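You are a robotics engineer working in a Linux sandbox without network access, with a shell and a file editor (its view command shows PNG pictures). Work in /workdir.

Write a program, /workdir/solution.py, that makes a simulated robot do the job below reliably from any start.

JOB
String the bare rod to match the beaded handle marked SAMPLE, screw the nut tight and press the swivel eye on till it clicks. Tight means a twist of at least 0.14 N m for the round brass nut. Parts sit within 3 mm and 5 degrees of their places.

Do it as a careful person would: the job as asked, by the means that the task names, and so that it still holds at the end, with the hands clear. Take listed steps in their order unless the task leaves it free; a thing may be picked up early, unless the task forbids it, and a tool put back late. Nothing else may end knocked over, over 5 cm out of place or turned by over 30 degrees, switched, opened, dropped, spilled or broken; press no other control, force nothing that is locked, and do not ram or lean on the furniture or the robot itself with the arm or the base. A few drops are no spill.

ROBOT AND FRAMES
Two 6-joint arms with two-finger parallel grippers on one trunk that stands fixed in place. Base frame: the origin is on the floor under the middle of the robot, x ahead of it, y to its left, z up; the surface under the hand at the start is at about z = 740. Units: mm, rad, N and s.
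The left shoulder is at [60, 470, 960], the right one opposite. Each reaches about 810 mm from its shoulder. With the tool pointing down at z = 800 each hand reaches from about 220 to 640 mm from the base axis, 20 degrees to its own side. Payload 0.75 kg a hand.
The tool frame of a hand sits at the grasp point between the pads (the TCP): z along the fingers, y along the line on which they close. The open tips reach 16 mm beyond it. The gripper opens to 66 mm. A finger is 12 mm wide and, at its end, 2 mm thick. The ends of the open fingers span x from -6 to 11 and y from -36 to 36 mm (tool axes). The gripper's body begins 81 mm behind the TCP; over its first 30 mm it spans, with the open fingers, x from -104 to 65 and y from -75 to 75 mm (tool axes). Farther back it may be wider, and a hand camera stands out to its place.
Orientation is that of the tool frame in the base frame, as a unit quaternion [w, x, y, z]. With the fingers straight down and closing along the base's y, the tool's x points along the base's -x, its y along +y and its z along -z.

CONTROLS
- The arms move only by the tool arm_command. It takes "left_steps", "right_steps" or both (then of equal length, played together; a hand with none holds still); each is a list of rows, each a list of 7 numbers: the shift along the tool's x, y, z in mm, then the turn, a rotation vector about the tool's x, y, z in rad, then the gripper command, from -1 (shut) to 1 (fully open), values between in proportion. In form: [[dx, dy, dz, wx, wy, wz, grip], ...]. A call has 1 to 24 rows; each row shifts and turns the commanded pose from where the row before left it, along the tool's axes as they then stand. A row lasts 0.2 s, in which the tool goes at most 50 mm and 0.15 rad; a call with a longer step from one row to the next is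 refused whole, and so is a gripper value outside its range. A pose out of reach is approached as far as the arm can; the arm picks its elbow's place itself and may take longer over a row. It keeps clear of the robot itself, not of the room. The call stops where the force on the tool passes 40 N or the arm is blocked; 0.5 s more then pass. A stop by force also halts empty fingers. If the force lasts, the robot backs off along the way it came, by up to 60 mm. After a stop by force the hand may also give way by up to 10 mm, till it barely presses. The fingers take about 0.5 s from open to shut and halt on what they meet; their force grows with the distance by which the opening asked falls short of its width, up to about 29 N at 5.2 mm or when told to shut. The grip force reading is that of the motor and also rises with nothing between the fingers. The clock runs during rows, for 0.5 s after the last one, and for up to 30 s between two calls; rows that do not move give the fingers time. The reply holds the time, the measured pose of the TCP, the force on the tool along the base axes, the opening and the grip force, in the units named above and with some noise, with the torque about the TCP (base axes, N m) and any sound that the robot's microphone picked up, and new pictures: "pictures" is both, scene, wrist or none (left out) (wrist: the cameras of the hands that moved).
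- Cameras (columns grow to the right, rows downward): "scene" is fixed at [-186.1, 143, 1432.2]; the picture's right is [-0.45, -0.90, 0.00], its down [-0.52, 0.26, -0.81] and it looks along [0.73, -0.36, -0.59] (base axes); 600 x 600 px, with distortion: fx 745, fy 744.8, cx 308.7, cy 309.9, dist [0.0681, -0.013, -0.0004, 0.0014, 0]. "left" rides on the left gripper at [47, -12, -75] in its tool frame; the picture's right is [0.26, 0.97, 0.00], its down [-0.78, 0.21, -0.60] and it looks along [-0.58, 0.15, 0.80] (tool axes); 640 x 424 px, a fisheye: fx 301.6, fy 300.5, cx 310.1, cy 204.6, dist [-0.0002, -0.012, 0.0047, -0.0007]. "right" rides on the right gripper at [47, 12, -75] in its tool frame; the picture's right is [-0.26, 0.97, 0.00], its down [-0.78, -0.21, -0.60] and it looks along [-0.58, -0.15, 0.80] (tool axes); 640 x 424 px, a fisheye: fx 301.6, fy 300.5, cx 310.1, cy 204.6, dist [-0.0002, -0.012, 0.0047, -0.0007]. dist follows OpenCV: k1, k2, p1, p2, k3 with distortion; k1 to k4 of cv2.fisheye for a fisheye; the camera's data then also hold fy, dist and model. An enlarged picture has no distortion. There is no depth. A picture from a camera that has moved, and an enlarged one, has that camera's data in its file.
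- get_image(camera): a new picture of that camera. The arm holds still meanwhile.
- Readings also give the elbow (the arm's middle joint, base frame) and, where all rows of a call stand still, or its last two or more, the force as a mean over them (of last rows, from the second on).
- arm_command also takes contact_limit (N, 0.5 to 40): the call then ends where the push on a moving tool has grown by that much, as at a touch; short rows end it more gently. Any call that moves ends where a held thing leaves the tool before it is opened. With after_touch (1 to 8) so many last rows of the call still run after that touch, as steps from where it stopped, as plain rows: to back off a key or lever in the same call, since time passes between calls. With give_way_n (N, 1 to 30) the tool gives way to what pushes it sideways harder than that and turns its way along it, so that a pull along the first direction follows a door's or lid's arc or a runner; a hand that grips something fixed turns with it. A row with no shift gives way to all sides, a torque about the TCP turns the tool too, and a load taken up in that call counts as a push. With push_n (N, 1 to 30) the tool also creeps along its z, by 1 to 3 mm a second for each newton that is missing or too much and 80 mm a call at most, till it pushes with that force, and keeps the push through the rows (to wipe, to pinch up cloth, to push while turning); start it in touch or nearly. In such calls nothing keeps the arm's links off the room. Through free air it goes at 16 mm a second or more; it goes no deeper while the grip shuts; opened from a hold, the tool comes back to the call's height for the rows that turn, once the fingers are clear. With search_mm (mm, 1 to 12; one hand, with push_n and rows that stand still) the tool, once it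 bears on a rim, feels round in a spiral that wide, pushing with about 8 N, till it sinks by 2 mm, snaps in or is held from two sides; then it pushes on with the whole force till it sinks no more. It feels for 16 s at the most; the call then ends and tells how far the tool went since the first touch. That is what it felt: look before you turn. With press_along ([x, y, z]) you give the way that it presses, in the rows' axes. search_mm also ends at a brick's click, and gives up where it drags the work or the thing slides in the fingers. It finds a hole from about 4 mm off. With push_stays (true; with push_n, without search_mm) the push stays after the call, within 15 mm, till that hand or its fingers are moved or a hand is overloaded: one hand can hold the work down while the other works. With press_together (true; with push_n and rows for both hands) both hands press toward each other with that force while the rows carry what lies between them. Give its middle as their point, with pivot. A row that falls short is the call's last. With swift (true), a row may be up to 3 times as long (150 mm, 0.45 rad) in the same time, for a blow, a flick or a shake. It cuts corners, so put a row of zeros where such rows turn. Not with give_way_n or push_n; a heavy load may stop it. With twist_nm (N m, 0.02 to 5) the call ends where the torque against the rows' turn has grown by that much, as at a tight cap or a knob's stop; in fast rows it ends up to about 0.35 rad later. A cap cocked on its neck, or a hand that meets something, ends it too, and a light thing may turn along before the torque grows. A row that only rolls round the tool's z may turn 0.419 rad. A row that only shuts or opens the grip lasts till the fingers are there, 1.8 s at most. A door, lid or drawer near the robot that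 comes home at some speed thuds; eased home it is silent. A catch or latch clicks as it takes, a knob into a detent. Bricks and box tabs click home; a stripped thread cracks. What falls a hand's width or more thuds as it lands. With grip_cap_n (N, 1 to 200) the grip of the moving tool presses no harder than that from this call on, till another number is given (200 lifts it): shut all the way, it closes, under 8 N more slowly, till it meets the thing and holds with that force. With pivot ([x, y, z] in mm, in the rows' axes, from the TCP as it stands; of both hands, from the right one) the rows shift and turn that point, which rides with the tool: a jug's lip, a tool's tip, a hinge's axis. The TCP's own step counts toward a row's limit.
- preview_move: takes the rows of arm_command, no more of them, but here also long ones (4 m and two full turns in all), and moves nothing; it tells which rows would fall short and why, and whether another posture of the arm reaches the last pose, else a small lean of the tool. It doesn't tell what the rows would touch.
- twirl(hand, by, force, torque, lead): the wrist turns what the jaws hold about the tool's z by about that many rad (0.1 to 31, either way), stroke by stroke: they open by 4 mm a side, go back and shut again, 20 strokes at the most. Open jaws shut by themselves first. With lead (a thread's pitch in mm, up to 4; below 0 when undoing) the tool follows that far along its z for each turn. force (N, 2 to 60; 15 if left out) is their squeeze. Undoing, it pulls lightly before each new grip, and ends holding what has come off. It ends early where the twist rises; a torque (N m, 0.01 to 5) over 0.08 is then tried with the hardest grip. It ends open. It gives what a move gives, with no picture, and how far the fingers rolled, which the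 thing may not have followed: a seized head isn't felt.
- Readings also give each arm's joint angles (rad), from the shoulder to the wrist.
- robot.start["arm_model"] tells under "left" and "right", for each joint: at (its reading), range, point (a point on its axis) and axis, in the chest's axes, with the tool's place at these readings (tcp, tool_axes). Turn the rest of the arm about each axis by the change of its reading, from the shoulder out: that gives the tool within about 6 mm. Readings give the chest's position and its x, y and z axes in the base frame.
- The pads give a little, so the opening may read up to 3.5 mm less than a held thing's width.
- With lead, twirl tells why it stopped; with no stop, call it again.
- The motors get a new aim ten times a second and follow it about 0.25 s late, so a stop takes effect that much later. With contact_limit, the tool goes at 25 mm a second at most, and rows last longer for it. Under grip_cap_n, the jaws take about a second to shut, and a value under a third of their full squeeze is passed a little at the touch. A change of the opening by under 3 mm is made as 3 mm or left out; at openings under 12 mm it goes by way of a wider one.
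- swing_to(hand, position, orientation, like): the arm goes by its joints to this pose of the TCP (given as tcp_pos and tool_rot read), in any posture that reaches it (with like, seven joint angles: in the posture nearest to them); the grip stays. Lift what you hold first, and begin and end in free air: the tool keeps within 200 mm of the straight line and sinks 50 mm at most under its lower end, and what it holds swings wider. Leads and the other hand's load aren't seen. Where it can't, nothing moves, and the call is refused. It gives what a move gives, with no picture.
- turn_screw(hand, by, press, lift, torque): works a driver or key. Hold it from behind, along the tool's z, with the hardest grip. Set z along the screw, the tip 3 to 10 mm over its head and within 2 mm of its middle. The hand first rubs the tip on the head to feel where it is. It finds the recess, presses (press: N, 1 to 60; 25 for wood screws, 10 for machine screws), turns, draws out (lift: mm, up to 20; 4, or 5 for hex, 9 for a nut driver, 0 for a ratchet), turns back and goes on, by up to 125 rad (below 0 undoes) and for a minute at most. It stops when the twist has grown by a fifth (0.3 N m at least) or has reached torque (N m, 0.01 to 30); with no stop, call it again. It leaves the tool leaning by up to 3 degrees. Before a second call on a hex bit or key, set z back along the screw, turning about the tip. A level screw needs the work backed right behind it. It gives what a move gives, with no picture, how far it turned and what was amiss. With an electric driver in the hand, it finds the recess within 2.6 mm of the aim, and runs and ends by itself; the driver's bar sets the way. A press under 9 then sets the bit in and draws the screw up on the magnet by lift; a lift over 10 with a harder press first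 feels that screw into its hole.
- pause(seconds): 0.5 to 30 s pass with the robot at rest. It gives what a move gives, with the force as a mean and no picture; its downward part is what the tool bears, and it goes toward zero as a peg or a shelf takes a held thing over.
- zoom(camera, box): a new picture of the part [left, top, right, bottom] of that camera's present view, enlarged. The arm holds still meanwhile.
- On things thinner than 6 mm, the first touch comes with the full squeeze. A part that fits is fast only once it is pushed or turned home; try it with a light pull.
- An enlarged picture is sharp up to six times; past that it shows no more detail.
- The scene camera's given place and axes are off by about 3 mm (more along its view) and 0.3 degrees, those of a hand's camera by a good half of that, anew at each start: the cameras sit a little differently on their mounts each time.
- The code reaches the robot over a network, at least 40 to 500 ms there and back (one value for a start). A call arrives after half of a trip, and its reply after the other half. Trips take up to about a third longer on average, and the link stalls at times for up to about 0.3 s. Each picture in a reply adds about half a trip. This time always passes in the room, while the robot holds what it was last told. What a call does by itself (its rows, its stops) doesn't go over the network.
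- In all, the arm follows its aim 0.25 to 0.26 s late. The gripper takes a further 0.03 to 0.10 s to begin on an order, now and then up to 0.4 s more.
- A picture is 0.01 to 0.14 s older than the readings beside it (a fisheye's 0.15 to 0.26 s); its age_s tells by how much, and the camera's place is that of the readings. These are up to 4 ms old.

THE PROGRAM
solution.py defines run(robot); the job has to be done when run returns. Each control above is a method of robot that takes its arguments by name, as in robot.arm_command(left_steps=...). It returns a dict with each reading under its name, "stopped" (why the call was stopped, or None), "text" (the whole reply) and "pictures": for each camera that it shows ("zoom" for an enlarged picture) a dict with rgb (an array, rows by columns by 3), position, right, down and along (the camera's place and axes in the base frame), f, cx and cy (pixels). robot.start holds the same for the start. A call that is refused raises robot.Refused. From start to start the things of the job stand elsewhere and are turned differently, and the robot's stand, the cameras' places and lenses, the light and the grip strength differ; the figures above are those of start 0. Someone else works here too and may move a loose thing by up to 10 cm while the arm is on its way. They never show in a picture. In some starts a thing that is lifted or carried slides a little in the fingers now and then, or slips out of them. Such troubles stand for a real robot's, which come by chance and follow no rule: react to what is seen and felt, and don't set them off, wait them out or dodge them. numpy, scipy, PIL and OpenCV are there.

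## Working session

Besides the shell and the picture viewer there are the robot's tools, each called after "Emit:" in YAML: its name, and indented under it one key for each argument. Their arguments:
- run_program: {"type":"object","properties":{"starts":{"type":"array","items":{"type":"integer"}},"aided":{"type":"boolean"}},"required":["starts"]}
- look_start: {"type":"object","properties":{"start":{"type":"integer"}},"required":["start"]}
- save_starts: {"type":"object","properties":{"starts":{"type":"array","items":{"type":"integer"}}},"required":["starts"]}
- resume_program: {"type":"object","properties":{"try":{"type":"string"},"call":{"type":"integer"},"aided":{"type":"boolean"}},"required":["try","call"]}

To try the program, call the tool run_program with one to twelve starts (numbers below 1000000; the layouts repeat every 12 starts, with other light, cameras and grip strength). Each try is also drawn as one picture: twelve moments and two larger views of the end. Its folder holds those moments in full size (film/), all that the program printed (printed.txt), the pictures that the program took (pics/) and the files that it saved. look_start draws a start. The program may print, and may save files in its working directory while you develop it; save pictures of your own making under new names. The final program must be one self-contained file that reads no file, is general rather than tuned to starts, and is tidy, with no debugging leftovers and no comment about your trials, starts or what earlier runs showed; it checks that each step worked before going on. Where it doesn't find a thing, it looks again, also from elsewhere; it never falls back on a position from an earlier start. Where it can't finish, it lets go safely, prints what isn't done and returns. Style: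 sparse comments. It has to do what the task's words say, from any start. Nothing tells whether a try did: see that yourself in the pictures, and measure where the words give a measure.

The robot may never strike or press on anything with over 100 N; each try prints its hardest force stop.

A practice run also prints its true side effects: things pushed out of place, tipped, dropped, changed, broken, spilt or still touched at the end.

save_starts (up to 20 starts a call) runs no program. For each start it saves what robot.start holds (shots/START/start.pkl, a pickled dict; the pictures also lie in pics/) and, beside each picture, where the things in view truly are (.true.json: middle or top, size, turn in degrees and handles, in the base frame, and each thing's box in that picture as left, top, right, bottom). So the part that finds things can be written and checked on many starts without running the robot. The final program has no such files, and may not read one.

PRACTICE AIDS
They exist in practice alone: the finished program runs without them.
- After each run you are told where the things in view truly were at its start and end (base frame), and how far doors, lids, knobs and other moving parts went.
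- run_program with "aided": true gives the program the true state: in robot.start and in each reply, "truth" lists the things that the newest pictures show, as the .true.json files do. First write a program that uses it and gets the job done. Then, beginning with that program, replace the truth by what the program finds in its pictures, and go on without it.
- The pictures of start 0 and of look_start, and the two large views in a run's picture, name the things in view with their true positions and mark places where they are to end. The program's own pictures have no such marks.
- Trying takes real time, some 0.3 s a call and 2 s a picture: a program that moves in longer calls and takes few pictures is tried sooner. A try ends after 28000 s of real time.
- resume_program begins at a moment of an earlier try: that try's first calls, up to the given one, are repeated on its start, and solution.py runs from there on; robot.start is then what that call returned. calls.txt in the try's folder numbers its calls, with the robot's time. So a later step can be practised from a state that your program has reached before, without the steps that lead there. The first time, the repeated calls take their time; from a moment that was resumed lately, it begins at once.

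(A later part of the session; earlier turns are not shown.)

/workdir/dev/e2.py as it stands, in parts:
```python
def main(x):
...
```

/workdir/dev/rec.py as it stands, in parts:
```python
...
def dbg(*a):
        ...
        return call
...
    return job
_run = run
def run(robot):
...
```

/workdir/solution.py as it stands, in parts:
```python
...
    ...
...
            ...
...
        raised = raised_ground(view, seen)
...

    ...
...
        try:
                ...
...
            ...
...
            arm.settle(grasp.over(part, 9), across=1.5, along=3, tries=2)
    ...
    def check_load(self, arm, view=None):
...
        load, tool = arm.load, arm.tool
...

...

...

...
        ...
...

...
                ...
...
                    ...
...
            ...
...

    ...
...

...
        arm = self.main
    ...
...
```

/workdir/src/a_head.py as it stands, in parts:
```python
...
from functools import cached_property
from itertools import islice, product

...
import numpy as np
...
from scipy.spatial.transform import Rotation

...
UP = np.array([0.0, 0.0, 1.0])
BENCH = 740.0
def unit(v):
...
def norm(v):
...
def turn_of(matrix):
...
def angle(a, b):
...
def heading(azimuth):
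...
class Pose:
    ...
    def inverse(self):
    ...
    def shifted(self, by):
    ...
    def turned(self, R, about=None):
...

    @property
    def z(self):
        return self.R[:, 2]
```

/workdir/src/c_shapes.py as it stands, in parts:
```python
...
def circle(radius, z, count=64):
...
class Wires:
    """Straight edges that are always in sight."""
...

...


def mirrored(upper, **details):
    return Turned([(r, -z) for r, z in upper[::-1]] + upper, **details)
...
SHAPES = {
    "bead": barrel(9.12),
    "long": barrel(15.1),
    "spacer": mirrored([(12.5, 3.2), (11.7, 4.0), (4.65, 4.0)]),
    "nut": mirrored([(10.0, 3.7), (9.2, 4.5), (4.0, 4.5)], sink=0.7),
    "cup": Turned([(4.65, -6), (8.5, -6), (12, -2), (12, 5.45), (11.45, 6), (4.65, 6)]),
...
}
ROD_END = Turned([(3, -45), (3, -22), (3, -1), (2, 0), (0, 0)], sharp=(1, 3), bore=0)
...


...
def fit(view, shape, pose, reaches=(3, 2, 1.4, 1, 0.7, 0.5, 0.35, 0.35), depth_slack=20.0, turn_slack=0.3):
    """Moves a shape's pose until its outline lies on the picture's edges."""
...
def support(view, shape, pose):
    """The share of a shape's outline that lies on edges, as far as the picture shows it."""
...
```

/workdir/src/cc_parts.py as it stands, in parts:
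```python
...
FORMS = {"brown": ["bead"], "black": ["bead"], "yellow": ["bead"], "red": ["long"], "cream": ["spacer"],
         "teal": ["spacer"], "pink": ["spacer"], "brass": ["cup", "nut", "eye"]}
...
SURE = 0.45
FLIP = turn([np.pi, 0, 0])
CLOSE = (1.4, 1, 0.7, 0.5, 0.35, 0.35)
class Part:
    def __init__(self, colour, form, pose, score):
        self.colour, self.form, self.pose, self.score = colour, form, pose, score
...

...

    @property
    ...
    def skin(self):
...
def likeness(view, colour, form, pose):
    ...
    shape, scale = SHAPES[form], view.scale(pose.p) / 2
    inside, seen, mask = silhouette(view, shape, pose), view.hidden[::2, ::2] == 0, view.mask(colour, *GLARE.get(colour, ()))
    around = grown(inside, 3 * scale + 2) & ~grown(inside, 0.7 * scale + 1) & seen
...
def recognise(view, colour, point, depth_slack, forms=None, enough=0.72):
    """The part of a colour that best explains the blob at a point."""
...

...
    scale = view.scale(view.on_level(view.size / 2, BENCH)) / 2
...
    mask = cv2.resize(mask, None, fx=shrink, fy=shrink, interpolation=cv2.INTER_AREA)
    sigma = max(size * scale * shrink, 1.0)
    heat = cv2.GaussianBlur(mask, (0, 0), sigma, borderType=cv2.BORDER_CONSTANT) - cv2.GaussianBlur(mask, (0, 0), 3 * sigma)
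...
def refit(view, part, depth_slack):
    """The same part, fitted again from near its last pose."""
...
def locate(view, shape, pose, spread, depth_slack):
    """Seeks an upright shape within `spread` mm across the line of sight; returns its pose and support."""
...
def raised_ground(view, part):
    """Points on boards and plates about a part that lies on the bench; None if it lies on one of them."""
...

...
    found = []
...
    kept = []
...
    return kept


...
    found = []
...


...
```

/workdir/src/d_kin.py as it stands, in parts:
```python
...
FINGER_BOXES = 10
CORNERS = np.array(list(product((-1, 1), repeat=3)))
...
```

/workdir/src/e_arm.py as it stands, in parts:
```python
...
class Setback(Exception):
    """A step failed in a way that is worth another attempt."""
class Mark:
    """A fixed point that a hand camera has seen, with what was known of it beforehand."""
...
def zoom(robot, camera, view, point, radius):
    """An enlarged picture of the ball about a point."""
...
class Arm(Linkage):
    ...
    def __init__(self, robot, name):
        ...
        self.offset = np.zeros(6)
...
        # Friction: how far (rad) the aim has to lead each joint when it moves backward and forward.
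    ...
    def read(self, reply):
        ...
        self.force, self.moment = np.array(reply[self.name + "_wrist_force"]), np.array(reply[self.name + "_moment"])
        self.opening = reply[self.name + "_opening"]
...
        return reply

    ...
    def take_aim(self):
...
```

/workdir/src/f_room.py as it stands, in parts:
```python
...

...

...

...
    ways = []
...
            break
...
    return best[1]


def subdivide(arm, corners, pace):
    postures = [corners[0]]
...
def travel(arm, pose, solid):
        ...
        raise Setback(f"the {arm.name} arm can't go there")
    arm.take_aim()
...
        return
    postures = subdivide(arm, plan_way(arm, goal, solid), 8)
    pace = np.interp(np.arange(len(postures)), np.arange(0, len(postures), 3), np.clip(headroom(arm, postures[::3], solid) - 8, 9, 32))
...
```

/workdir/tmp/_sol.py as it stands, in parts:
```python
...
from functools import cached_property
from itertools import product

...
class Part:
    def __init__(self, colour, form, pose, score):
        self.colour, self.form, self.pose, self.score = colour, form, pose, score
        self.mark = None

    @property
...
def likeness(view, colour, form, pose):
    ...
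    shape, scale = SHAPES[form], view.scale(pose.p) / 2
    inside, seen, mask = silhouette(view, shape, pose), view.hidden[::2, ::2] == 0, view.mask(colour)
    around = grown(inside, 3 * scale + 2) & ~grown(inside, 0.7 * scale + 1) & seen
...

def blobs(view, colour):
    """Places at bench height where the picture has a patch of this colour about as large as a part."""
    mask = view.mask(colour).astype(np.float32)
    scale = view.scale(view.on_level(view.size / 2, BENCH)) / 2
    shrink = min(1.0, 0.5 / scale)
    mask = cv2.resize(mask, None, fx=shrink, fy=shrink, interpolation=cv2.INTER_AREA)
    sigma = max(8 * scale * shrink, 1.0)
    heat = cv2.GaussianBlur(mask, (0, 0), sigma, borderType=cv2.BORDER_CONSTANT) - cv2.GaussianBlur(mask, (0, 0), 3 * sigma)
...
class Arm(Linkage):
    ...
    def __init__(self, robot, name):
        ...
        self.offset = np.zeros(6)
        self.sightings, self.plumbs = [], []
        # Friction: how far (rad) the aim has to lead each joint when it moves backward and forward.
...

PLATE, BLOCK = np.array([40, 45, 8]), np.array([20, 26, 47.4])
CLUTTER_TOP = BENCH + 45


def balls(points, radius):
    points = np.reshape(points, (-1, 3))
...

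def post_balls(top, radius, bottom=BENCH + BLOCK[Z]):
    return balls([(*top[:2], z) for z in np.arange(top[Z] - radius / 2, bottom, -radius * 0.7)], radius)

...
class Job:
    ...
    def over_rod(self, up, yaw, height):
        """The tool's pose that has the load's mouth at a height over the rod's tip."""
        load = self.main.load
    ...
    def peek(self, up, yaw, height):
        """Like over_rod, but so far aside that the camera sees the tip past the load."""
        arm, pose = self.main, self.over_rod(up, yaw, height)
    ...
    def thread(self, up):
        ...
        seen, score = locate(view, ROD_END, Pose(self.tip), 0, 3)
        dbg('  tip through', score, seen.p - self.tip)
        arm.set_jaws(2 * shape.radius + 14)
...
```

```bash
cd /workdir
python3 - <<'EOF'
s=open('src/c_shapes.py').read()
s=s.replace('''def mirrored(''','''def rectangle(x, y, z):
    corners = [(-x, -y, z), (x, -y, z), (x, y, z), (-x, y, z)]
    return list(zip(corners, corners[1:] + corners[:1]))


def mirrored(''')
s=s.replace('''sharp=(1, 3), bore=0)
''','''sharp=(1, 3), bore=0)
PLATE, BLOCK, COLLAR = (40, 45, 8), (20, 26, 47.4), 55.0
STAND = Wires(rectangle(*PLATE) + rectangle(*BLOCK), 3)
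''')
open('src/c_shapes.py','w').write(s)

s=open('src/f_room.py').read()
s=s.replace("PLATE, BLOCK = np.array([40, 45, 8]), np.array([20, 26, 47.4])\nCLUTTER_TOP = BENCH + 45\n\n\n","")
s=s.replace('''def subdivide(''','''def plan_view(arm, point, direction, distance, solid):
    """A pose from which the hand camera sees a point, about along this direction and from this far; or None."""
    gaze = unit([-0.26, -0.07 * np.sign(arm.mount.p[Y]), 1])
    ways = []
    for yaw, lean, roll, far in product(np.arange(-4, 5) * 0.35, np.arange(-3, 6) * 0.17, (-0.7, 0, 0.7), (0.8, 1, 1.3, 1.7)):
        R = leaning(arm.azimuth(point) + yaw, lean, roll)
        cost = 6 * angle(R @ gaze, direction) ** 2 + abs(far - 1) + 0.1 * roll ** 2 + 0.1 * yaw ** 2
        ways.append((cost, Pose(point - R @ (far * distance * gaze + arm.mount.p), R)))
    best = (np.inf, None)
    for cost, pose in sorted(ways, key=lambda way: way[0]):
        if cost > best[0]:
            break
        q = arm.joints(pose)
        if arm.ease(q) > 0.15 and headroom(arm, q[None], solid)[0] > 30:
            others = solid[np.linalg.norm(solid[:, :2] - point[:2], axis=1) > 10]
            cost += 2 * shortfall(sight_gap(pose(arm.mount.p), point, others), 25)
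            best = min(best, (cost, pose), key=lambda way: way[0])
    return best[1]


def subdivide(''')
open('src/f_room.py','w').write(s)

s=open('src/cc_parts.py').read()
s=s.replace('''        self.mark = None
''','''        self.mark, self.failed, self.up = None, [], 1

    def __str__(self):
        return f"{self.colour} {'bead' if self.form == 'long' else self.form}"
''')
s=s.replace('''view.hidden[::2, ::2] == 0, view.mask(colour)''','''view.hidden[::2, ::2] == 0, view.mask(colour, *GLARE.get(colour, ()))''')
s=s.replace('''FLIP = turn''','''GLARE = {"brass": ("cream", "yellow")}
SURE = 0.45
FLIP = turn''')
s=s.replace('''def blobs(view, colour):
    """Places at bench height where the picture has a patch of this colour about as large as a part."""
    mask = view.mask(colour).astype(np.float32)''','''def blobs(view, colours, size=8.0):
    """Places at bench height where the picture has a patch of these colours, by default about as large as a part."""
    mask = view.mask(*colours).astype(np.float32)''')
s=s.replace("shrink = min(1.0, 0.5 / scale)","shrink = float(np.clip(4 / size / scale, 0.05, 1))").replace("max(8 * scale * shrink, 1.0)","max(size * scale * shrink, 1.0)")
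s+='''def parts_in(view, depth_slack):
    """All that looks like a loose part, the surest first."""
    found = []
    for colour in FORMS:
        for point in blobs(view, [colour]):
            if 190 < point[X] < 860 and abs(point[Y]) < 900 and view.shows(view.project(point), 10 * view.scale(point)):
                found.append(recognise(view, colour, point, depth_slack))
                if colour == "cream":
                    found.append(recognise(view, "brass", point, depth_slack, ["cup", "nut"], 0.0))
    kept = []
    for part in sorted(found, key=lambda part: -part.score):
        if part.score > 0.12 and all(norm(part.skin.mean(0) - other.skin.mean(0)) > 19 for other in kept):
            kept.append(part)
    return kept


def stands_in(view):
    """For each stand in the picture: its support, its foot and the share of label yellow on it."""
    found = []
    for point in blobs(view, ["wood", "yellow"], 26):
        seen, _ = locate(view, STAND, Pose([*point[:2], BENCH]), 42, 10)
        seen = fit(view, STAND, Pose(view.on_level(view.project(seen.p), BENCH)), (3, 2, *CLOSE), 2, 0.002)
        if view.shows(view.project(seen.p), 35 * view.scale(seen.p)):
            area = view.paint(np.zeros(view.labels.shape, np.uint8), seen(STAND.points))
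            found.append((support(view, STAND, seen), seen.p, float(view.mask("yellow")[area > 0].mean())))
    return found


def read_beads(view, foot):
    """The colours between the brass ends of an upright handle, from below, and the share of the picture that agrees."""
    toward = np.arctan2(*(view.pose.p - foot)[1::-1])
    ring = np.array([12.5 * heading(toward + a) for a in np.linspace(-0.7, 0.7, 9)])
    pixels = view.project(foot + ring + (COLLAR + np.arange(230.0))[:, None, None] * UP) / 2
    sums = {colour: np.r_[0, np.cumsum(sample(view.mask(colour), pixels).mean(1))] for colour in FORMS}
    ways = {z: (sums["brass"][z] - 0.3 * z, []) for z in range(5, 20)}
    for z in range(10, 200):
        for colour, slack in product(list(FORMS)[:-1], (-1, 0, 1)):
            below = z - round(SHAPES[FORMS[colour][0]].height) + slack
            if below in ways:
                merit = ways[below][0] + sums[colour][z] - sums[colour][below] - 0.3 * (z - below) - 0.7 * abs(slack)
                ways[z] = max(ways.get(z, (-np.inf,)), (merit, ways[below][1] + [colour]))
    merit, colours, z = max((merit + sums["brass"][z + 14] - sums["brass"][z], colours, z) for z, (merit, colours) in ways.items())
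    return colours, (merit + 0.3 * z) / (z + 14)


'''
open('src/cc_parts.py','w').write(s)
s=open('src/e_arm.py').read()
s=s.replace('''        self.opening = reply[self.name + "_opening"]
''','''        self.opening = reply[self.name + "_opening"]
        self.heard += [line for line in reply.get("text", "").splitlines() if line.startswith("heard")]
''').replace("        self.sightings, self.plumbs = [], []","        self.sightings, self.plumbs, self.heard = [], [], []")
open('src/e_arm.py','w').write(s)
EOF
cat > src/g_job.py <<'EOF'
# ---------------------------------------------------------------- the bench as far as it is known

class Stuck(Exception):
    """The job can't be finished."""


class Bench:
    """Knows where things are, and looks for them."""

    def __init__(self, robot):
        self.robot = robot
        self.arms = [Arm(robot, "right"), Arm(robot, "left")]
        self.main, self.helper = self.arms
        self.parts, self.stands = [], []
        self.rod = self.sample = self.tip = self.last_seen = None
        self.stack = BENCH + COLLAR
        self.cells = np.array([(x, y, BENCH) for x in range(200, 800, 8) for y in range(-760, 761, 8)], float)
        self.seen, self.bare = np.zeros((2, len(self.cells)), bool)

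    def other(self, arm):
        return self.helper if arm is self.main else self.main

    def solid(self, arm, but=None, rod=True):
        """Balls around all that the arm has to keep clear of."""
        (tool, wrist, _, elbow), _ = self.other(arm).links(self.other(arm).q)
        found = [DECK, balls(np.linspace(elbow, wrist, 6), 55), balls(np.linspace(wrist, tool, 4)[:3], 105)]
        for part in self.parts:
            if part is not but and part.score > SURE:
                found.append(balls(part.skin[::3], 1.5))
            elif part is not but and part.colour == "brass":
                found.append(balls([*part.pose.p[:2], BENCH + 24], 20))
        if self.tip is not None:
            found += [stand_balls(self.rod), stand_balls(self.sample), post_balls(self.sample, self.tip[Z] + 32, 15),
                      post_balls(self.rod, self.stack, 15)] + [post_balls(self.tip, self.tip[Z], 5, self.stack)] * rod
        return np.vstack(found)

    def go(self, arm, pose, but=None):
        travel(arm, pose, self.solid(arm, but))

    def park(self, arm):
        azimuth = np.copysign(0.45, arm.shoulder[Y])
        pose = Pose(arm.shoulder + 265 * heading(azimuth) + 125 * UP, leaning(azimuth, 0))
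        if norm(arm.tool.p - pose.p) > 40:
            self.go(arm, pose)

    def face(self, arm, point, direction, distance, radius):
        """Takes a hand's camera to where it sees a point; returns the view, or None if it can't."""
        solid = self.solid(arm)
        if self.tip is None:
            distance = max(distance, 1.25 * (BENCH + 400 - point[Z]))
        pose = plan_view(arm, point, direction, distance, solid)
        if pose is not None:
            self.park(self.other(arm))
            arm.jaws = arm.jaws if arm.load else 66.0
            self.go(arm, pose)
            return arm.look(point, radius)

    def note(self, view, depth_slack):
        """Takes in what a view shows of the bench; returns the parts in it."""
        if self.tip is None:
            self.stands += stands_in(view)
        else:
            for foot, top in ((self.sample, self.tip[Z] + 32), (self.rod, self.stack + 3)):
                view.paint(view.hidden, foot + (CORNERS + UP) * BLOCK * [1.05, 1.05, 0.5])
                view.paint(view.hidden, foot + np.vstack([circle(18, z, 12)[0] for z in (BLOCK[Z], top - BENCH)]))
        pixels = view.project(self.cells + 4 * UP)
        shown = view.shows(pixels, 12) & ((self.cells - view.pose.p) @ view.pose.z > 0)
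        self.seen |= shown
        self.bare[shown] = sample(view.mask("bench"), pixels / 2)[shown]
        found, known = parts_in(view, depth_slack), list(self.parts)
        for part in found:
            same = [old for old in known if norm(old.pose.p - part.pose.p) < (32 if old.colour == part.colour else 15)]
            old = min(same, key=lambda old: norm(old.pose.p - part.pose.p), default=None)
            if not old:
                self.parts.append(part)
            elif part.score > min(old.score, 0.6):
                known.remove(old)
                old.colour, old.form, old.pose, old.score = part.colour, part.form, part.pose, part.score
            if part.score > SURE:
                self.parts = [p for p in self.parts if p.score > SURE or norm(p.pose.p - part.skin.mean(0)) > 26]
        dbg('  note', REC.n, *[f"{p} {p.pose.p.round()} {p.score:.2f};" for p in found if p.score > .3])
        return found

    def scan(self):
        """Goes over the bench with the scene camera."""
        for arm in self.arms:
            self.park(arm)
        camera = View(self.robot.start["pictures"]["scene"])
        for x, y in product((310, 490, 670), range(-630, 631, 180)):
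            point = np.array([x, y, BENCH])
            if camera.shows(camera.project(point), -25 * camera.scale(point)) and (self.tip is None or abs(y - self.tip[Y]) < 520):
                view = zoom(self.robot, "scene", camera, point, 145)
                for y in range(-600, 600, 200):
                    view.paint(view.hidden, DECK_EDGE + (CORNERS - [1, -1, 1]) * [40, 100, 40] + [0, y, 0])
                for arm in self.arms:
                    for middle, axes, half in zip(*arm.boxes(arm.q, arm.opening)):
                        view.paint(view.hidden, middle + CORNERS * (half + 12) @ axes.T)
                self.note(view, 3)

    def look_down(self, point, distance=380.0):
        for arm in sorted(self.arms, key=lambda arm: arm.distance(point) - 120 * (arm is self.main)):
            view = self.face(arm, np.array([*point[:2], BENCH]), -UP, distance, 0.4 * distance)
            if view:
                return self.note(view, 8)

    def search(self, found):
        """Looks, first where it is likeliest and then everywhere, until found() holds."""
        def looks():
            if self.last_seen is not None:
                yield self.look_down(self.last_seen)
                self.seen[:] = False
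                yield self.scan()
            middle = self.cells.mean(0) if self.rod is None else self.rod
            near = np.exp(-np.linalg.norm(self.cells - (middle if self.last_seen is None else self.last_seen), axis=1) / 150)
            left = abs(self.cells[:, Y] - middle[Y]) < 520
            while left.sum() > 100:
                worth = near * left * np.where(self.seen, 0.05, 1.0)
                spots = self.cells[left][::7]
                spot = max(spots, key=lambda spot: worth @ (np.linalg.norm(self.cells - spot, axis=1) < 100))
                left &= np.linalg.norm(self.cells - spot, axis=1) > 110
                yield self.look_down(spot)

        return found() or any(found() for _ in looks())

    def two_stands(self):
        best = sorted((stand for stand in self.stands if stand[0] > 0.3), key=lambda stand: -stand[0])
        pair = best[:1] + [stand for stand in best if norm(stand[1] - best[0][1]) > 80][:1]
        return len(pair) == 2 and sorted(pair, key=lambda stand: stand[2])

    def read_handle(self, foot, side=0.0):
        """The colours on a handle, seen from the front or from one side, or None if they are not clear."""
        toward = heading(self.main.azimuth(foot) + side) - 0.8 * UP
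        view = self.face(self.main, foot + 130 * UP, toward, 380, 140)
        if view:
            seen, score = locate(view, STAND, Pose(foot), 40, 12)
            seen = fit(view, STAND, seen, (3, 2, 2, *CLOSE), 10, 0.08)
            view.pose = Pose(foot) @ seen.inverse() @ view.pose
            colours, share = read_beads(view, foot)
            dbg('  handle', REC.n, score, seen.p - foot, turn_of(seen.R), share, colours)
            return colours if share > 0.6 and colours else None

    def find_tip(self, view, spread):
        arm = self.main
        seen, score = locate(view, ROD_END, Pose(self.tip), spread, 3 + spread)
        dbg('  tip', REC.n, score, seen.p, seen.p - self.tip, seen.z)
        if score < 0.45:
            raise Setback("the rod's tip is not seen")
        arm.sight(self.tip_mark, seen.p, norm(seen.p - view.pose.p) / 60)
        moved = arm.calibrate()
        eye, ray = moved(view.pose.p), moved.R @ unit(seen.p - view.pose.p)
        self.tip = eye + ray * ((self.tip_mark.p - eye) @ ray)
        dbg('   calib', arm.offset * 100, arm.shoulder - arm.motors.shoulder, self.tip_mark.p, self.tip)

    def sight_stand(self, arm, mark, side):
        """Calibrates an arm on a stand, which is square to the bench."""
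        view = self.face(arm, mark.p + 30 * UP, 0.55 * heading(arm.azimuth(mark.p) + side) - UP, 400, 125)
        if view:
            seen, _ = locate(view, STAND, Pose(mark.p), 55 if len(arm.sightings) < 2 else 25, 12)
            seen = fit(view, STAND, seen, (4, 3, 2, 2, *CLOSE), 12, 0.08)
            score = support(view, STAND, seen)
            dbg('  stand', REC.n, score, seen.p - mark.p, turn_of(seen.R))
            if score > 0.45:
                arm.sight(mark, seen.p, 5.0)
                arm.plumb(seen.z, 0.015)
                arm.calibrate()
                dbg('   calib', arm.offset * 100, arm.shoulder - arm.motors.shoulder, mark.p)

    def refine_camera(self, arm):
        view = arm.look(arm.tool.p, 45)
        view.hidden[:], view.pose = 0, arm.tool.inverse() @ view.pose
        arm.find_camera(view)

    def survey(self):
        """Finds the stands and the loose parts; returns the colours on the sample."""
        for arm in self.arms:
            arm.take_aim()
            arm.line(arm.tool.shifted(max(0, BENCH + 330 - arm.tool.p[Z]) * UP - 60 * heading(arm.q[0])), 20, rest=0)
        self.scan()
        for arm in self.arms:
            self.refine_camera(arm)
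        dbg('stands', self.stands)
        if not self.search(self.two_stands):
            raise Stuck("the rod and the sample were not found")
        self.rod, self.sample = (foot for _, foot, _ in self.two_stands())
        self.main, self.helper = sorted(self.arms, key=lambda arm: arm.distance(self.rod))
        self.tip = self.rod + 240 * UP
        eye = View(self.robot.start["pictures"]["scene"]).pose.p
        posts = np.vstack([post_balls(self.sample, self.tip[Z] + 30, 17), post_balls(self.rod, self.stack, 17, BENCH + 10)])
        self.parts = [part for part in self.parts if sight_gap(eye, part.pose.p, posts) > 0]
        self.seen &= np.array([sight_gap(eye, cell, posts) > 12 for cell in self.cells])
        marks = [Mark(foot, [4, 4, 1]) for foot in (self.rod, self.sample)]
        for mark, side in ((marks[0], 0.0), (marks[1], 0.0)):
            self.sight_stand(self.main, mark, side)
        self.rod, self.sample = (mark.p for mark in marks)
        colours = next(filter(None, (self.read_handle(self.sample, side) for side in (0, 0.6, -0.6))), None)
        if not colours:
            raise Stuck("the sample could not be read")
        self.tip = self.rod + (COLLAR + 43 + sum(round(SHAPES[FORMS[colour][0]].height) for colour in colours)) * UP
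        self.tip_mark = Mark(self.tip, [2, 2, 6])
        for side in (0.9, -0.9):
            view = self.face(self.main, self.tip, 0.7 * heading(self.main.azimuth(self.tip) + side) - UP, 170, 45)
            self.find_tip(view, 15)
        return colours


EOF
cat > src/h_work.py <<'EOF'
# ---------------------------------------------------------------- the work

class Job(Bench):

    # -- picking up and putting down

    def choose(self, colour, form, up):
        def cost(part):
            return (self.main.distance(part.pose.p) / 500 + len(part.failed) - 4 * min(part.score, 0.7)
                    - 3 * up * part.pose.z[Z] * (form == "cup"))
        return min((p for p in self.parts if (p.colour, p.form) == (colour, form) and p.score > SURE), key=cost, default=None)

    def inspect(self, arm, part, radius, wide=False):
        """Looks at a part with a hand camera and updates its pose; returns balls on the raised ground about it."""
        view, name, was = arm.look(part.skin.mean(0), radius), str(part), part.pose.p
        seen = refit(view, part, 10)
        if wide or seen.score < 0.6:
            part.score = 0.0
            for other in self.note(view, 12):
                if str(other) == name and norm(other.pose.p - was) < 32 and other.score > seen.score:
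                    seen = other
        dbg('  inspect', REC.n, part, seen.score, seen.pose.p, seen.pose.p - was, np.degrees(angle(seen.pose.z, UP)))
        if seen.score < max(SURE, part.score):
            self.parts = [p for p in self.parts if p.score > 0]
            self.last_seen = was
            raise Setback(f"the {name} is not where it was")
        raised = raised_ground(view, seen)
        if not part.mark or part.mark[0] is not arm or norm(seen.pose.p - was) > 10:
            part.mark = arm, Mark(seen.pose.p, 20)
            if seen.flat and raised is not None:
                part.mark[1].prior[Z], part.mark[1].doubt[Z] = BENCH - seen.shape.foot, 0.7
        if seen.score > 0.65:
            arm.sight(part.mark[1], seen.pose.p, norm(seen.pose.p - view.pose.p) / 150)
            if seen.flat:
                arm.plumb(seen.axis, 0.02)
        moved = arm.calibrate()
        part.colour, part.form, part.pose, part.score = seen.colour, seen.form, moved @ seen.pose, seen.score
        self.parts += [part] * (part not in self.parts)
        dbg('   calib', arm.offset * 100, arm.shoulder - arm.motors.shoulder, part.pose.p, 'raised', None if raised is None else len(raised))
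        return balls([] if raised is None else moved(raised), 1.5)

    def grasp_for(self, arm, part, up, ground=balls([], 0), slack=6.0, near=None):
        down = -up * part.pose.z if up else -part.axis
        weight = {"nut": 20.0, "eye": 0.25}.get(part.form, 1.0)

        def bias(R):
            again = sum(hand is arm and abs(R[:, Y] @ tried[:, Y]) > 0.9 for hand, tried in part.failed)
            return weight * min(angle(R[:, Z], down) ** 2, 1.5 * angle(R[:, Z], down)) + 0.7 * again

        grasp = plan_grasp(arm, part, self.solid(arm, part), ground, bias, slack, near)
        dbg('  grasp', arm.name, *([grasp.cost, grasp.opening, arm.joints(grasp.over(part)), 'lean', angle(grasp.R[:, Z], -UP)] if grasp else []))
        return grasp

    def take(self, arm, part, up, grasp):
        """Picks a part up, looking anew as the hand comes nearer."""
        try:
            arm.jaws = 56.0
            for height, radius in ((80, 70), (45, 45)):
                self.go(arm, grasp.over(part, height), part)
                ground = self.inspect(arm, part, radius, wide=height > 50)
                if part.form == "cup" and up * part.pose.z[Z] < -0.5 and self.choose(part.colour, part.form, up) is not part:
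                    raise Setback("that is the other cup")
                better = self.grasp_for(arm, part, up, ground, 1.0, arm.q)
                if not better:
                    raise Setback(f"there is no room to take the {part}")
                grasp = better
            self.go(arm, grasp.over(part, 45), part)
            arm.jaws = grasp.opening
            arm.line(grasp.over(part, part.skin[:, Z].max() - part.pose.p[Z] + 14), 7)
            was = part.pose
            self.inspect(arm, part, 30)
            if norm(was.p - part.pose.p) > 7 or abs(was.z @ part.pose.z) < 0.97:
                raise Setback(f"the {part} has moved")
            arm.settle(grasp.over(part, 9), across=1.5, along=3, tries=2)
            arm.line(grasp.over(part, 3.5), 4, rest=0)
            arm.settle(grasp.over(part), across=1.5, along=1.0, pace=3, tries=4)
        except Setback:
            part.failed.append((arm, grasp.R))
            raise
        hold = arm.tool.inverse() @ part.pose
        arm.set_jaws(0.0)
        dbg('  closed', REC.n, arm.opening, hold.p)
        self.parts.remove(part)
        arm.load = Part(part.colour, part.form, Pose(hold.p * [1, 0, 1], hold.R), part.score)
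        arm.load.up = up or np.copysign(1, part.pose.z[Z])
        arm.line(grasp.over(part, 45), 9)
        self.check_load(arm)

    def check_load(self, arm, view=None):
        """Finds how the load sits between the fingers; returns how far it has moved there."""
        load, tool = arm.load, arm.tool
        if arm.opening < 4:
            raise Setback(f"the {load} is not in the hand")
        view = view or arm.look(tool(load.skin.mean(0)), load.shape.extent + 8)
        seen = refit(view, Part(load.colour, load.form, tool @ load.pose, 0), 4)
        if seen.score < 0.7:
            for tilt, x, z in ((0, 4, 0), (0, -4, 0), (0, 0, 5), (0.4, 0, 0), (-0.4, 0, 0), (0.8, 0, 0), (-0.8, 0, 0)):
                pose = tool @ load.pose.turned(about(Y, tilt)).shifted([x, 0, z])
                seen = max(seen, refit(view, Part(load.colour, load.form, pose, 0), 4), key=lambda part: part.score)
        hold = tool.inverse() @ seen.pose
        dbg('  load', REC.n, seen.score, arm.opening, hold.p, hold.p - load.pose.p, np.degrees(angle(hold.z, load.pose.z)), hold.z)
        moved = norm(hold.p - load.pose.p) + 15 * angle(hold.z, load.pose.z)
        load.score = seen.score
        if seen.score > 0.35:
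            load.pose = hold
        return moved

    def free_spots(self, arm):
        """Bare places on the bench that this arm and the main one reach well, the best first."""
        solid = self.solid(arm)
        taken = np.vstack([self.cells[~self.bare], solid[solid[:, Z] < BENCH + 30, :3]])
        room = cKDTree(taken[:, :2]).query(self.cells[:, :2])[0]
        cost = 6 * np.maximum(0, 1 - room / 65) ** 2 + np.maximum(0, 300 - self.cells[:, X]) ** 2 / 5000
        for hand, easy in ((arm, 590), (self.main, 550)):
            away = np.linalg.norm((self.cells - hand.shoulder)[:, :2], axis=1)
            cost += (np.maximum(0, away - easy) ** 2 + np.maximum(0, 400 - away) ** 2) / 8000
        for foot in (self.rod, self.sample):
            cost += np.maximum(0, 140 - np.linalg.norm(self.cells - foot, axis=1)) ** 2 / 2500
        cost[room < 26] = np.inf
        while np.isfinite(cost.min()):
            spot = self.cells[cost.argmin()]
            cost[np.linalg.norm(self.cells - spot, axis=1) < 50] = np.inf
            yield spot

    def plan_put(self, arm, spot):
        """The tool's pose that lays the load on a spot, as nearly the right way up as can be; or None."""
        load, solid, best = arm.load, self.solid(arm), (np.inf, None)
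        if load.form == "eye":
            lies = [(0, about(X, 1.8)), (0, about(X, -1.8))]
        else:
            lies = [(abs(tilt), about(Y, tilt) @ load.mouth.R.T @ load.pose.R) for tilt in (0, 0.25, -0.25, 1.5, -1.5, 1.7, -1.7, np.pi)]
        for (cost, R), yaw in product(lies, np.arange(24) * np.pi / 12):
            pose = Pose(spot - (load.shape.skin @ R[Z]).min() * UP, about(Z, yaw) @ R) @ load.pose.inverse()
            postures = [arm.joints(pose.shifted(height * UP)) for height in (0, 50)]
            cost = 4 * cost + 2 * shortfall(min(map(arm.ease, postures)), 0.45)
            if min(map(arm.ease, postures)) > 0.02 and cost < best[0]:
                gaps, lowest = arm.gaps(postures, arm.opening + 14, solid)
                cost += 5 * shortfall(gaps.min(), 25) + 0.1 * norm((postures[1] - arm.q)[[3, 5]])
                if gaps.min() > 6 and lowest[:, FINGER_BOXES:].min() > BENCH + 12 and cost < best[0]:
                    best = cost, pose.shifted(max(0, BENCH + 0.5 - lowest.min()) * UP)
        return best[1]

    def put_down(self, arm):
        pose = next(filter(None, (self.plan_put(arm, spot) for spot in islice(self.free_spots(arm), 6))), None)
        if not pose:
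            raise Stuck(f"there is no place to put the {arm.load} down")
        dbg('  put', pose.p, arm.joints(pose))
        self.go(arm, pose.shifted(50 * UP))
        arm.line(pose.shifted(7 * UP), 8, rest=0)
        arm.line(pose.shifted(-1.5 * UP), 2.5, learn=0)
        load, arm.load = arm.load, None
        self.parts.append(Part(load.colour, load.form, arm.tool @ load.pose, 0.9))
        arm.set_jaws(arm.opening + 16)
        arm.line(pose.shifted(50 * UP), 10, rest=0)

    def fetch(self, colour, form, up, plan):
        """Gets a part into the main hand in a hold for which plan() finds a way, and returns that."""
        for _ in range(5):
            if not (self.main.load or self.helper.load):
                if not self.search(lambda: self.choose(colour, form, up)):
                    raise Stuck(f"no {Part(colour, form, None, 0)} was found")
                part = self.choose(colour, form, up)
                dbg('== fetch', part, part.pose.p, part.score, 'call', REC.n, 't', REC.t)
                self.park(self.helper)
                arm, grasp = self.main, self.grasp_for(self.main, part, up)
                if not grasp or grasp.cost > 3:
                    self.park(self.main)
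                    other = self.grasp_for(self.helper, part, up)
                    if other and (not grasp or other.cost + 3 < grasp.cost):
                        arm, grasp = self.helper, other
                if not grasp:
                    self.parts.remove(part)
                    self.last_seen = part.pose.p
                    raise Setback(f"the {part} can't be reached")
                if not arm.sightings:
                    self.sight_stand(arm, Mark(self.rod, 1.5), 0.0)
                self.take(arm, part, up, grasp)
            if self.main.load and self.main.load.score > 0.35 and (way := plan()) is not None:
                return way
            self.put_down(self.main if self.main.load else self.helper)
        raise Setback("no good hold was found")

    # -- at the rod

    def over_rod(self, yaw, height):
        """The tool's pose that has the load's mouth at a height over the rod's tip."""
        return Pose(self.tip + height * UP, about(Z, yaw)) @ self.main.load.mouth.inverse()

    def peek(self, yaw, height):
        """Like over_rod, but so far aside that the camera sees the tip past the load."""
        arm, pose = self.main, self.over_rod(yaw, height)
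        for aside in range(0, 30, 2):
            tool = pose.shifted(aside * heading(yaw))
            if sight_gap(self.tip, tool(arm.mount.p), balls(tool(arm.load.skin), 0)) > 5.5:
                break
        return tool

    def plan_mount(self, depth):
        """The best yaw of the hand about the rod for taking the load this far down it; or None."""
        arm, solid, best = self.main, self.solid(self.main), (np.inf, None)
        for yaw in arm.azimuth(self.tip) + np.arange(-12, 12) * np.pi / 12:
            poses = [self.peek(yaw, 26), self.peek(yaw, 12), self.over_rod(yaw, 26), self.over_rod(yaw, -depth)]
            postures = [arm.joints(pose) for pose in poses]
            ease = min(map(arm.ease, postures))
            if ease > 0.03:
                gap = arm.gaps(postures, arm.opening, solid)[0][:, FINGER_BOXES + 2:].min()
                cost = 2 * shortfall(ease, 0.6) + 5 * shortfall(gap, 40) + 0.05 * postures[0][5] ** 2 + 0.05 * postures[0][3] ** 2
                if gap > 8:
                    best = min(best, (cost, yaw))
        return best[1]

    def line_up(self, yaw):
        """Brings the load's mouth just over the rod's tip."""
        arm = self.main
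        self.tip_mark = Mark(self.tip_mark.p, [3, 3, 1.5])
        self.go(arm, self.peek(yaw, 26))
        for height, spread in ((None, 6), (12, 0)):
            if height:
                arm.line(self.peek(yaw, height), 6)
            view = arm.look((self.tip + arm.tool(arm.load.pose.p)) / 2, arm.load.shape.extent + 18)
            self.check_load(arm, view)
            for body in arm.load.shape.bodies:
                view.paint(view.hidden, (arm.tool @ arm.load.pose)(body * 1.04))
            self.find_tip(view, spread)
        arm.line(self.over_rod(yaw, 8), 5, rest=0)
        arm.settle(self.over_rod(yaw, 3), arm.load.mouth.p, across=0.8, along=2, pace=3)

    def string(self, colour, form, up):
        arm, shape = self.main, SHAPES[form]
        depth = min(shape.height + 22, self.tip[Z] - self.stack - 4)
        yaw = self.fetch(colour, form, up, lambda: self.plan_mount(depth))
        self.line_up(yaw)
        mouth = arm.load.mouth.p
        for height in (-2, -7, -14, -depth):
            pose = self.over_rod(yaw, height)
            arm.line(pose, 2.5 if height > -10 else 5, learn=0.2)
            dbg('  down', height, arm.tool(mouth) - pose(mouth), arm.force)
        view = arm.look(arm.tool(arm.load.pose.p) + 10 * UP, 35)
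        seen, score = locate(view, ROD_END, Pose(self.tip), 0, 3)
        dbg('  tip through', score, seen.p - self.tip)
        arm.set_jaws(2 * shape.radius + 14)
        out = self.over_rod(yaw, 26)
        arm.load = None
        self.stack += round(shape.height)
        arm.line(out, 10)
        arm.look(np.array([*self.tip[:2], self.stack]), 40)

    def recover(self):
        """Takes stock after a setback and lifts the hands clear."""
        for arm in self.arms:
            if arm.load and arm.opening < 4:
                arm.load, self.last_seen = None, arm.tool.p
            if arm.tool.p[Z] < BENCH + 60:
                arm.line(arm.tool.shifted(45 * UP), 8, learn=0)

    def attempt(self, step, *details):
        for _ in range(8):
            try:
                return step(*details)
            except Setback as trouble:
                reason = trouble
                dbg('SETBACK', REC.n, trouble)
                self.recover()
        raise Stuck(reason)


def run(robot):
    job = Job(robot)
    colours = job.survey()
    for details in [("brass", "cup", 1), *((colour, FORMS[colour][0], 0) for colour in colours), ("brass", "cup", -1)]:
        job.attempt(job.string, *details)
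        save(job)
    job.park(job.main)
    save(job)
EOF
python3 - <<'EOF'
s=open('/workdir/src/f_room.py').read()
s=s.replace('''def post_balls(top, radius, bottom=BENCH + BLOCK[Z]):
    return balls([(*top[:2], z) for z in np.arange(top[Z] - radius / 2, bottom, -radius * 0.7)], radius)''','''def post_balls(place, top, radius, bottom=BENCH + 40):
    return balls([(*place[:2], z) for z in np.arange(top - radius / 2, bottom, -radius * 0.7)], radius)''')
s=s.replace('''    arm.take_aim()
    postures = subdivide''','''    arm.take_aim()
    if abs(goal - arm.q).max() < 0.025:
        return
    postures = subdivide''')
open('/workdir/src/f_room.py','w').write(s)
s=open('/workdir/src/a_head.py').read()
s=s.replace('import product','import islice, product').replace('from scipy.spatial.transform','from scipy.spatial import cKDTree\nfrom scipy.spatial.transform')
open('/workdir/src/a_head.py','w').write(s)
s=open('/workdir/src/cc_parts.py').read()
s=s.replace('''    @property
    def flat(self):''','''    @property
    def mouth(self):
        """For a held part: the end of the bore that meets the rod, with z up the bore and y along the closing line."""
        z = self.up * self.pose.z
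        x = unit(np.cross([0, 1, 0], z))
        return Pose(self.pose.p + z * self.shape.foot, np.column_stack([x, np.cross(z, x), z]))

    @property
    def flat(self):''')
open('/workdir/src/cc_parts.py','w').write(s)
s=open('/workdir/dev/rec.py').read()
s=s.replace('''_run = run''','''def save(job):
    r = job.robot; keep = [(a.robot, a.lens) for a in job.arms]; job.robot = None
    for a in job.arms: a.robot = None; a.lens = dict(a.lens, rgb=np.zeros((1, 1, 3), 'uint8'))
    class P(_pickle.Pickler):
        def persistent_id(s, o): return o.__name__ if isinstance(o, type) and globals().get(o.__name__) is o and o.__module__ == Pose.__module__ else None
    with open(f'job{REC.n}.pkl', 'wb') as f: P(f).dump(job)
    job.robot = r
    for a, k in zip(job.arms, keep): a.robot, a.lens = k
def restore(path, robot):
    class U(_pickle.Unpickler):
        def persistent_load(s, n): return globals()[n]
    job = U(open(path, 'rb')).load(); job.robot = robot
    for a in job.arms: a.robot = robot; a.lens['rgb'] = np.zeros((424, 640, 3), 'uint8')
    return job
_run = run''')
open('/workdir/dev/rec.py','w').write(s)
EOF
./mk.sh
```

```text
(no output)
```

Emit:
run_program:
  starts: [0]
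  aided: true

```text
start 0: the program crashed; ended at 279 s after 155 calls; force stops 0; side effects: none; picture: runs/011_start0/film.png
truly, at the start (base frame, mm): brass end cup middle [644.0, -267.0, 746.0], turned -97.0 degrees; brown bead middle [392.0, -328.0, 749.0], turned 155.0 degrees; cream spacer middle [551.0, -338.0, 744.0], turned 40.0 degrees; black bead middle [630.0, -212.0, 749.0], turned 133.0 degrees; teal spacer middle [294.0, -385.0, 744.0], turned -106.0 degrees; long red bead middle [591.0, -464.0, 763.0], turned -78.0 degrees; teal spacer middle [259.0, -187.0, 744.0], turned -104.0 degrees; black bead middle [536.0, -635.0, 749.0], turned -150.0 degrees; cream spacer middle [516.0, -129.0, 752.0], turned -31.0 degrees; brown bead middle [444.0, -400.0, 757.0], turned -37.0 degrees; brass end cup middle [455.0, -525.0, 754.0], turned 90.0 degrees; round brass nut middle [574.0, -259.0, 744.0], turned -22.0 degrees; swivel eye middle [573.0, 78.0, 746.0], turned 134.0 degrees; bare handle rod middle [465.0, -270.0, 860.0], turned -90.0 degrees; letter e type block middle [445.0, 143.0, 764.0], turned -90.0 degrees; letter m type block middle [445.0, 195.0, 764.0], turned -90.0 degrees
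truly, at the end (base frame, mm): brass end cup middle [465.0, -270.0, 801.0], turned -55.0 degrees; brown bead middle [465.0, -270.0, 816.0], turned -172.0 degrees; cream spacer middle [551.0, -338.0, 744.0], turned 40.0 degrees; black bead middle [630.0, -212.0, 749.0], turned 133.0 degrees; teal spacer middle [294.0, -385.0, 744.0], turned -106.0 degrees; long red bead middle [591.0, -464.0, 763.0], turned -78.0 degrees; teal spacer middle [259.0, -187.0, 744.0], turned -104.0 degrees; black bead middle [536.0, -635.0, 749.0], turned -150.0 degrees; cream spacer middle [465.0, -270.0, 829.0], turned -35.0 degrees; brown bead middle [444.0, -400.0, 757.0], turned -37.0 degrees; brass end cup middle [455.0, -525.0, 754.0], turned 90.0 degrees; round brass nut middle [574.0, -259.0, 744.0], turned -22.0 degrees; swivel eye middle [573.0, 78.0, 746.0], turned 134.0 degrees; finished sample handle middle [650.0, -355.0, 875.0], turned -90.0 degrees; bare handle rod middle [465.0, -270.0, 860.0], turned -90.0 degrees; bead board middle [531.0, -74.0, 744.0], turned -92.0 degrees
Traceback (most recent call last):
  File "solution.py", line 1625, in run
    try: _run(REC)
         ~~~~^^^^^
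  File "solution.py", line 1576, in run
    job.attempt(job.string, *details)
    ~~~~~~~~~~~^^^^^^^^^^^^^^^^^^^^^^
  File "solution.py", line 1569, in attempt
    raise Stuck(reason)
<run_path>.Stuck: the black bead is not where it was
```

```bash
cd /workdir && cat $(ls -d runs/* | tail -1)/trace.txt | grep -vE 'settle|down|load|^  tip|calib|inspect|grasp|closed' | cut -c1-260 | head -70
```

```text
camera right [ 2.59  2.6  -2.16] 0.89
camera left [-3.45 -0.1   1.31] 0.91
  note 7 brown bead [ 455. -409.  749.] 0.89; brass cup [ 462. -531.  750.] 0.87; brown bead [ 395. -329.  750.] 0.82; teal spacer [ 294. -383.  749.] 0.82; pink spacer [ 520. -469.  751.] 0.80; teal spacer [ 259. -185.  750.] 0.80; cream spacer [ 549. -336.  
  note 8 brown bead [ 455. -409.  749.] 0.88; teal spacer [ 294. -383.  750.] 0.80; teal spacer [ 259. -185.  750.] 0.80; brown bead [ 395. -329.  750.] 0.80; brass nut [ 511. -298.  751.] 0.47;
  note 9 yellow bead [ 482. -138.  749.] 0.89; brass nut [ 572. -258.  751.] 0.87; teal spacer [ 259. -185.  749.] 0.81; cream spacer [ 522. -132.  750.] 0.64; cream spacer [ 548. -335.  752.] 0.53; brass cup [ 510. -297.  749.] 0.47;
  note 10 yellow bead [ 482. -138.  748.] 0.85; black bead [ 633. -214.  751.] 0.81; brass cup [ 521. -131.  749.] 0.65; brass nut [442. 194. 749.] 0.55; brass eye [567.  68. 751.] 0.54; brass nut [506. 143. 746.] 0.47; brass nut [442. 139. 749.] 0.44;
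  note 11 brass cup [ 462. -531.  751.] 0.90; brown bead [ 456. -409.  749.] 0.88; brown bead [ 397. -331.  748.] 0.87; red bead [ 611. -479.  750.] 0.84; pink spacer [ 521. -469.  751.] 0.79; black bead [ 539. -637.  750.] 0.79;
  note 12 brass cup [ 461. -530.  751.] 0.90; red bead [ 610. -478.  751.] 0.87; brown bead [ 455. -408.  750.] 0.85; brown bead [ 395. -329.  750.] 0.81; pink spacer [ 521. -469.  751.] 0.81; black bead [ 538. -636.  751.] 0.77; cream spacer [ 548. -336.  751
  note 13 yellow bead [ 481. -137.  750.] 0.90; red bead [ 610. -478.  751.] 0.88; brass nut [ 572. -258.  751.] 0.86; brown bead [ 455. -408.  750.] 0.86; brown bead [ 395. -329.  750.] 0.81; brass cup [ 645. -268.  750.] 0.79; black bead [ 633. -213.  751.] 
  note 14 yellow bead [ 481. -137.  750.] 0.91; brass nut [ 573. -258.  750.] 0.86; black bead [ 634. -214.  750.] 0.77; cream spacer [ 522. -132.  750.] 0.63;
  note 15 brass eye [567.  68. 751.] 0.53; brass nut [443. 194. 748.] 0.50; brass nut [442. 139. 748.] 0.41; brass cup [513. 138. 749.] 0.36;
  note 16 brass cup [ 462. -531.  750.] 0.90; red bead [ 610. -478.  751.] 0.85; pink spacer [ 521. -469.  750.] 0.73; black bead [ 540. -638.  750.] 0.72; pink spacer [ 848. -765.  754.] 0.32;
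  note 17 brown bead [ 455. -409.  749.] 0.88; red bead [ 610. -478.  751.] 0.85; brass nut [ 573. -258.  750.] 0.85; pink spacer [ 521. -469.  750.] 0.77; cream spacer [ 549. -336.  750.] 0.59; brass cup [ 511. -297.  749.] 0.43; red bead [ 832. -467.  750.] 
  note 18 brass nut [ 572. -258.  751.] 0.86; brass cup [ 644. -268.  750.] 0.79; cream spacer [ 523. -132.  750.] 0.72; black bead [ 633. -213.  751.] 0.70; cream spacer [ 548. -336.  751.] 0.59; black bead [ 775. -432.  750.] 0.49; brass cup [ 512. -298.  74
  note 19 yellow bead [ 482. -138.  749.] 0.89; cream spacer [ 523. -132.  750.] 0.73; black bead [ 633. -214.  751.] 0.71; brass eye [565.  68. 754.] 0.56;
  note 20 brass eye [567.  68. 751.] 0.58; brass cup [517. 142. 752.] 0.30;
camera right [ 3.25  2.68 -2.25] 0.91
camera left [-2.93 -0.37  1.15] 0.88
stands [(0.7703417756673856, array([ 467.7 , -271.28,  739.79]), 0.01522248243559719), (0.7811495964206527, array([ 467.63, -271.25,  739.83]), 0.013506994693680656), (0.6742669769782184, array([ 653.53, -357.2 ,  739.69]), 0.1554824561403509), (0.764037294904
  stand 24 0.87 [-4.65 -0.82 -3.68] [-0.02 -0.    0.05]
  stand 26 0.8 [-2.34  0.72 -0.08] [-0.01 -0.    0.03]
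  handle 28 0.79 [ 1.16 -1.5  -0.42] [-0.01 -0.    0.01] 0.85 ['brown', 'cream', 'black', 'teal', 'red', 'teal', 'black', 'cream', 'brown']
== fetch brass cup [ 644.28 -267.88  750.17] 0.79 call 32 t 80.3
  note 36 brass cup [ 646. -268.  749.] 0.72; yellow bead [ 622. -327.  748.] 0.38;
== fetch brown bead [ 395.42 -329.28  749.77] 0.81 call 63 t 128.1
  note 65 brown bead [ 395. -329.  747.] 0.82;
== fetch cream spacer [ 523.01 -131.86  749.55] 0.73 call 90 t 163.1
  note 92 cream spacer [ 518. -129.  752.] 0.81; black bead [ 620. -206.  761.] 0.72;
  # 114 arm_command heard: thud
== fetch black bead [ 539.63 -637.55  750.03] 0.72 call 116 t 194.2
  note 118 black bead [ 539. -638.  747.] 0.85;
SETBACK 120 the black bead is not where it was
== fetch black bead [ 619.87 -206.33  760.53] 0.72 call 120 t 200.7
  note 123 black bead [ 634. -213.  748.] 0.73;
SETBACK 125 the black bead is not where it was
== fetch black bead [ 538.83 -637.95  747.71] 0.85 call 125 t 211.6
  note 128 black bead [ 540. -638.  748.] 0.82;
SETBACK 130 the black bead is not where it was
== fetch black bead [ 633.9  -213.23  747.96] 0.73 call 130 t 222.1
  note 133 black bead [ 632. -212.  747.] 0.74;
SETBACK 135 the black bead is not where it was
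== fetch black bead [ 539.65 -637.38  748.12] 0.82 call 135 t 233.9
  note 138 black bead [ 540. -637.  748.] 0.82;
SETBACK 140 the black bead is not where it was
== fetch black bead [ 633.01 -211.41  747.93] 0.74 call 140 t 243.4
  note 143 black bead [ 634. -212.  748.] 0.71;
SETBACK 145 the black bead is not where it was
== fetch black bead [ 539.82 -636.97  748.38] 0.82 call 145 t 254.5
  note 148 black bead [ 540. -636.  748.] 0.80;
SETBACK 150 the black bead is not where it was
== fetch black bead [ 633.6  -212.13  748.3 ] 0.73 call 150 t 265.4
  note 153 black bead [ 634. -213.  748.] 0.70;
SETBACK 155 the black bead is not where it was
Traceback (most recent call last):
  File "solution.py", line 1625, in run
    try: _run(REC)
         ~~~~^^^^^
  File "solution.py", line 1576, in run
    job.attempt(job.string, *details)
    ~~~~~~~~~~~^^^^^^^^^^^^^^^^^^^^^^
  File "solution.py", line 1569, in attempt
    raise Stuck(reason)
<run_path>.Stuck: the black bead is not where it was

real 302.54 cpu 71.77
```

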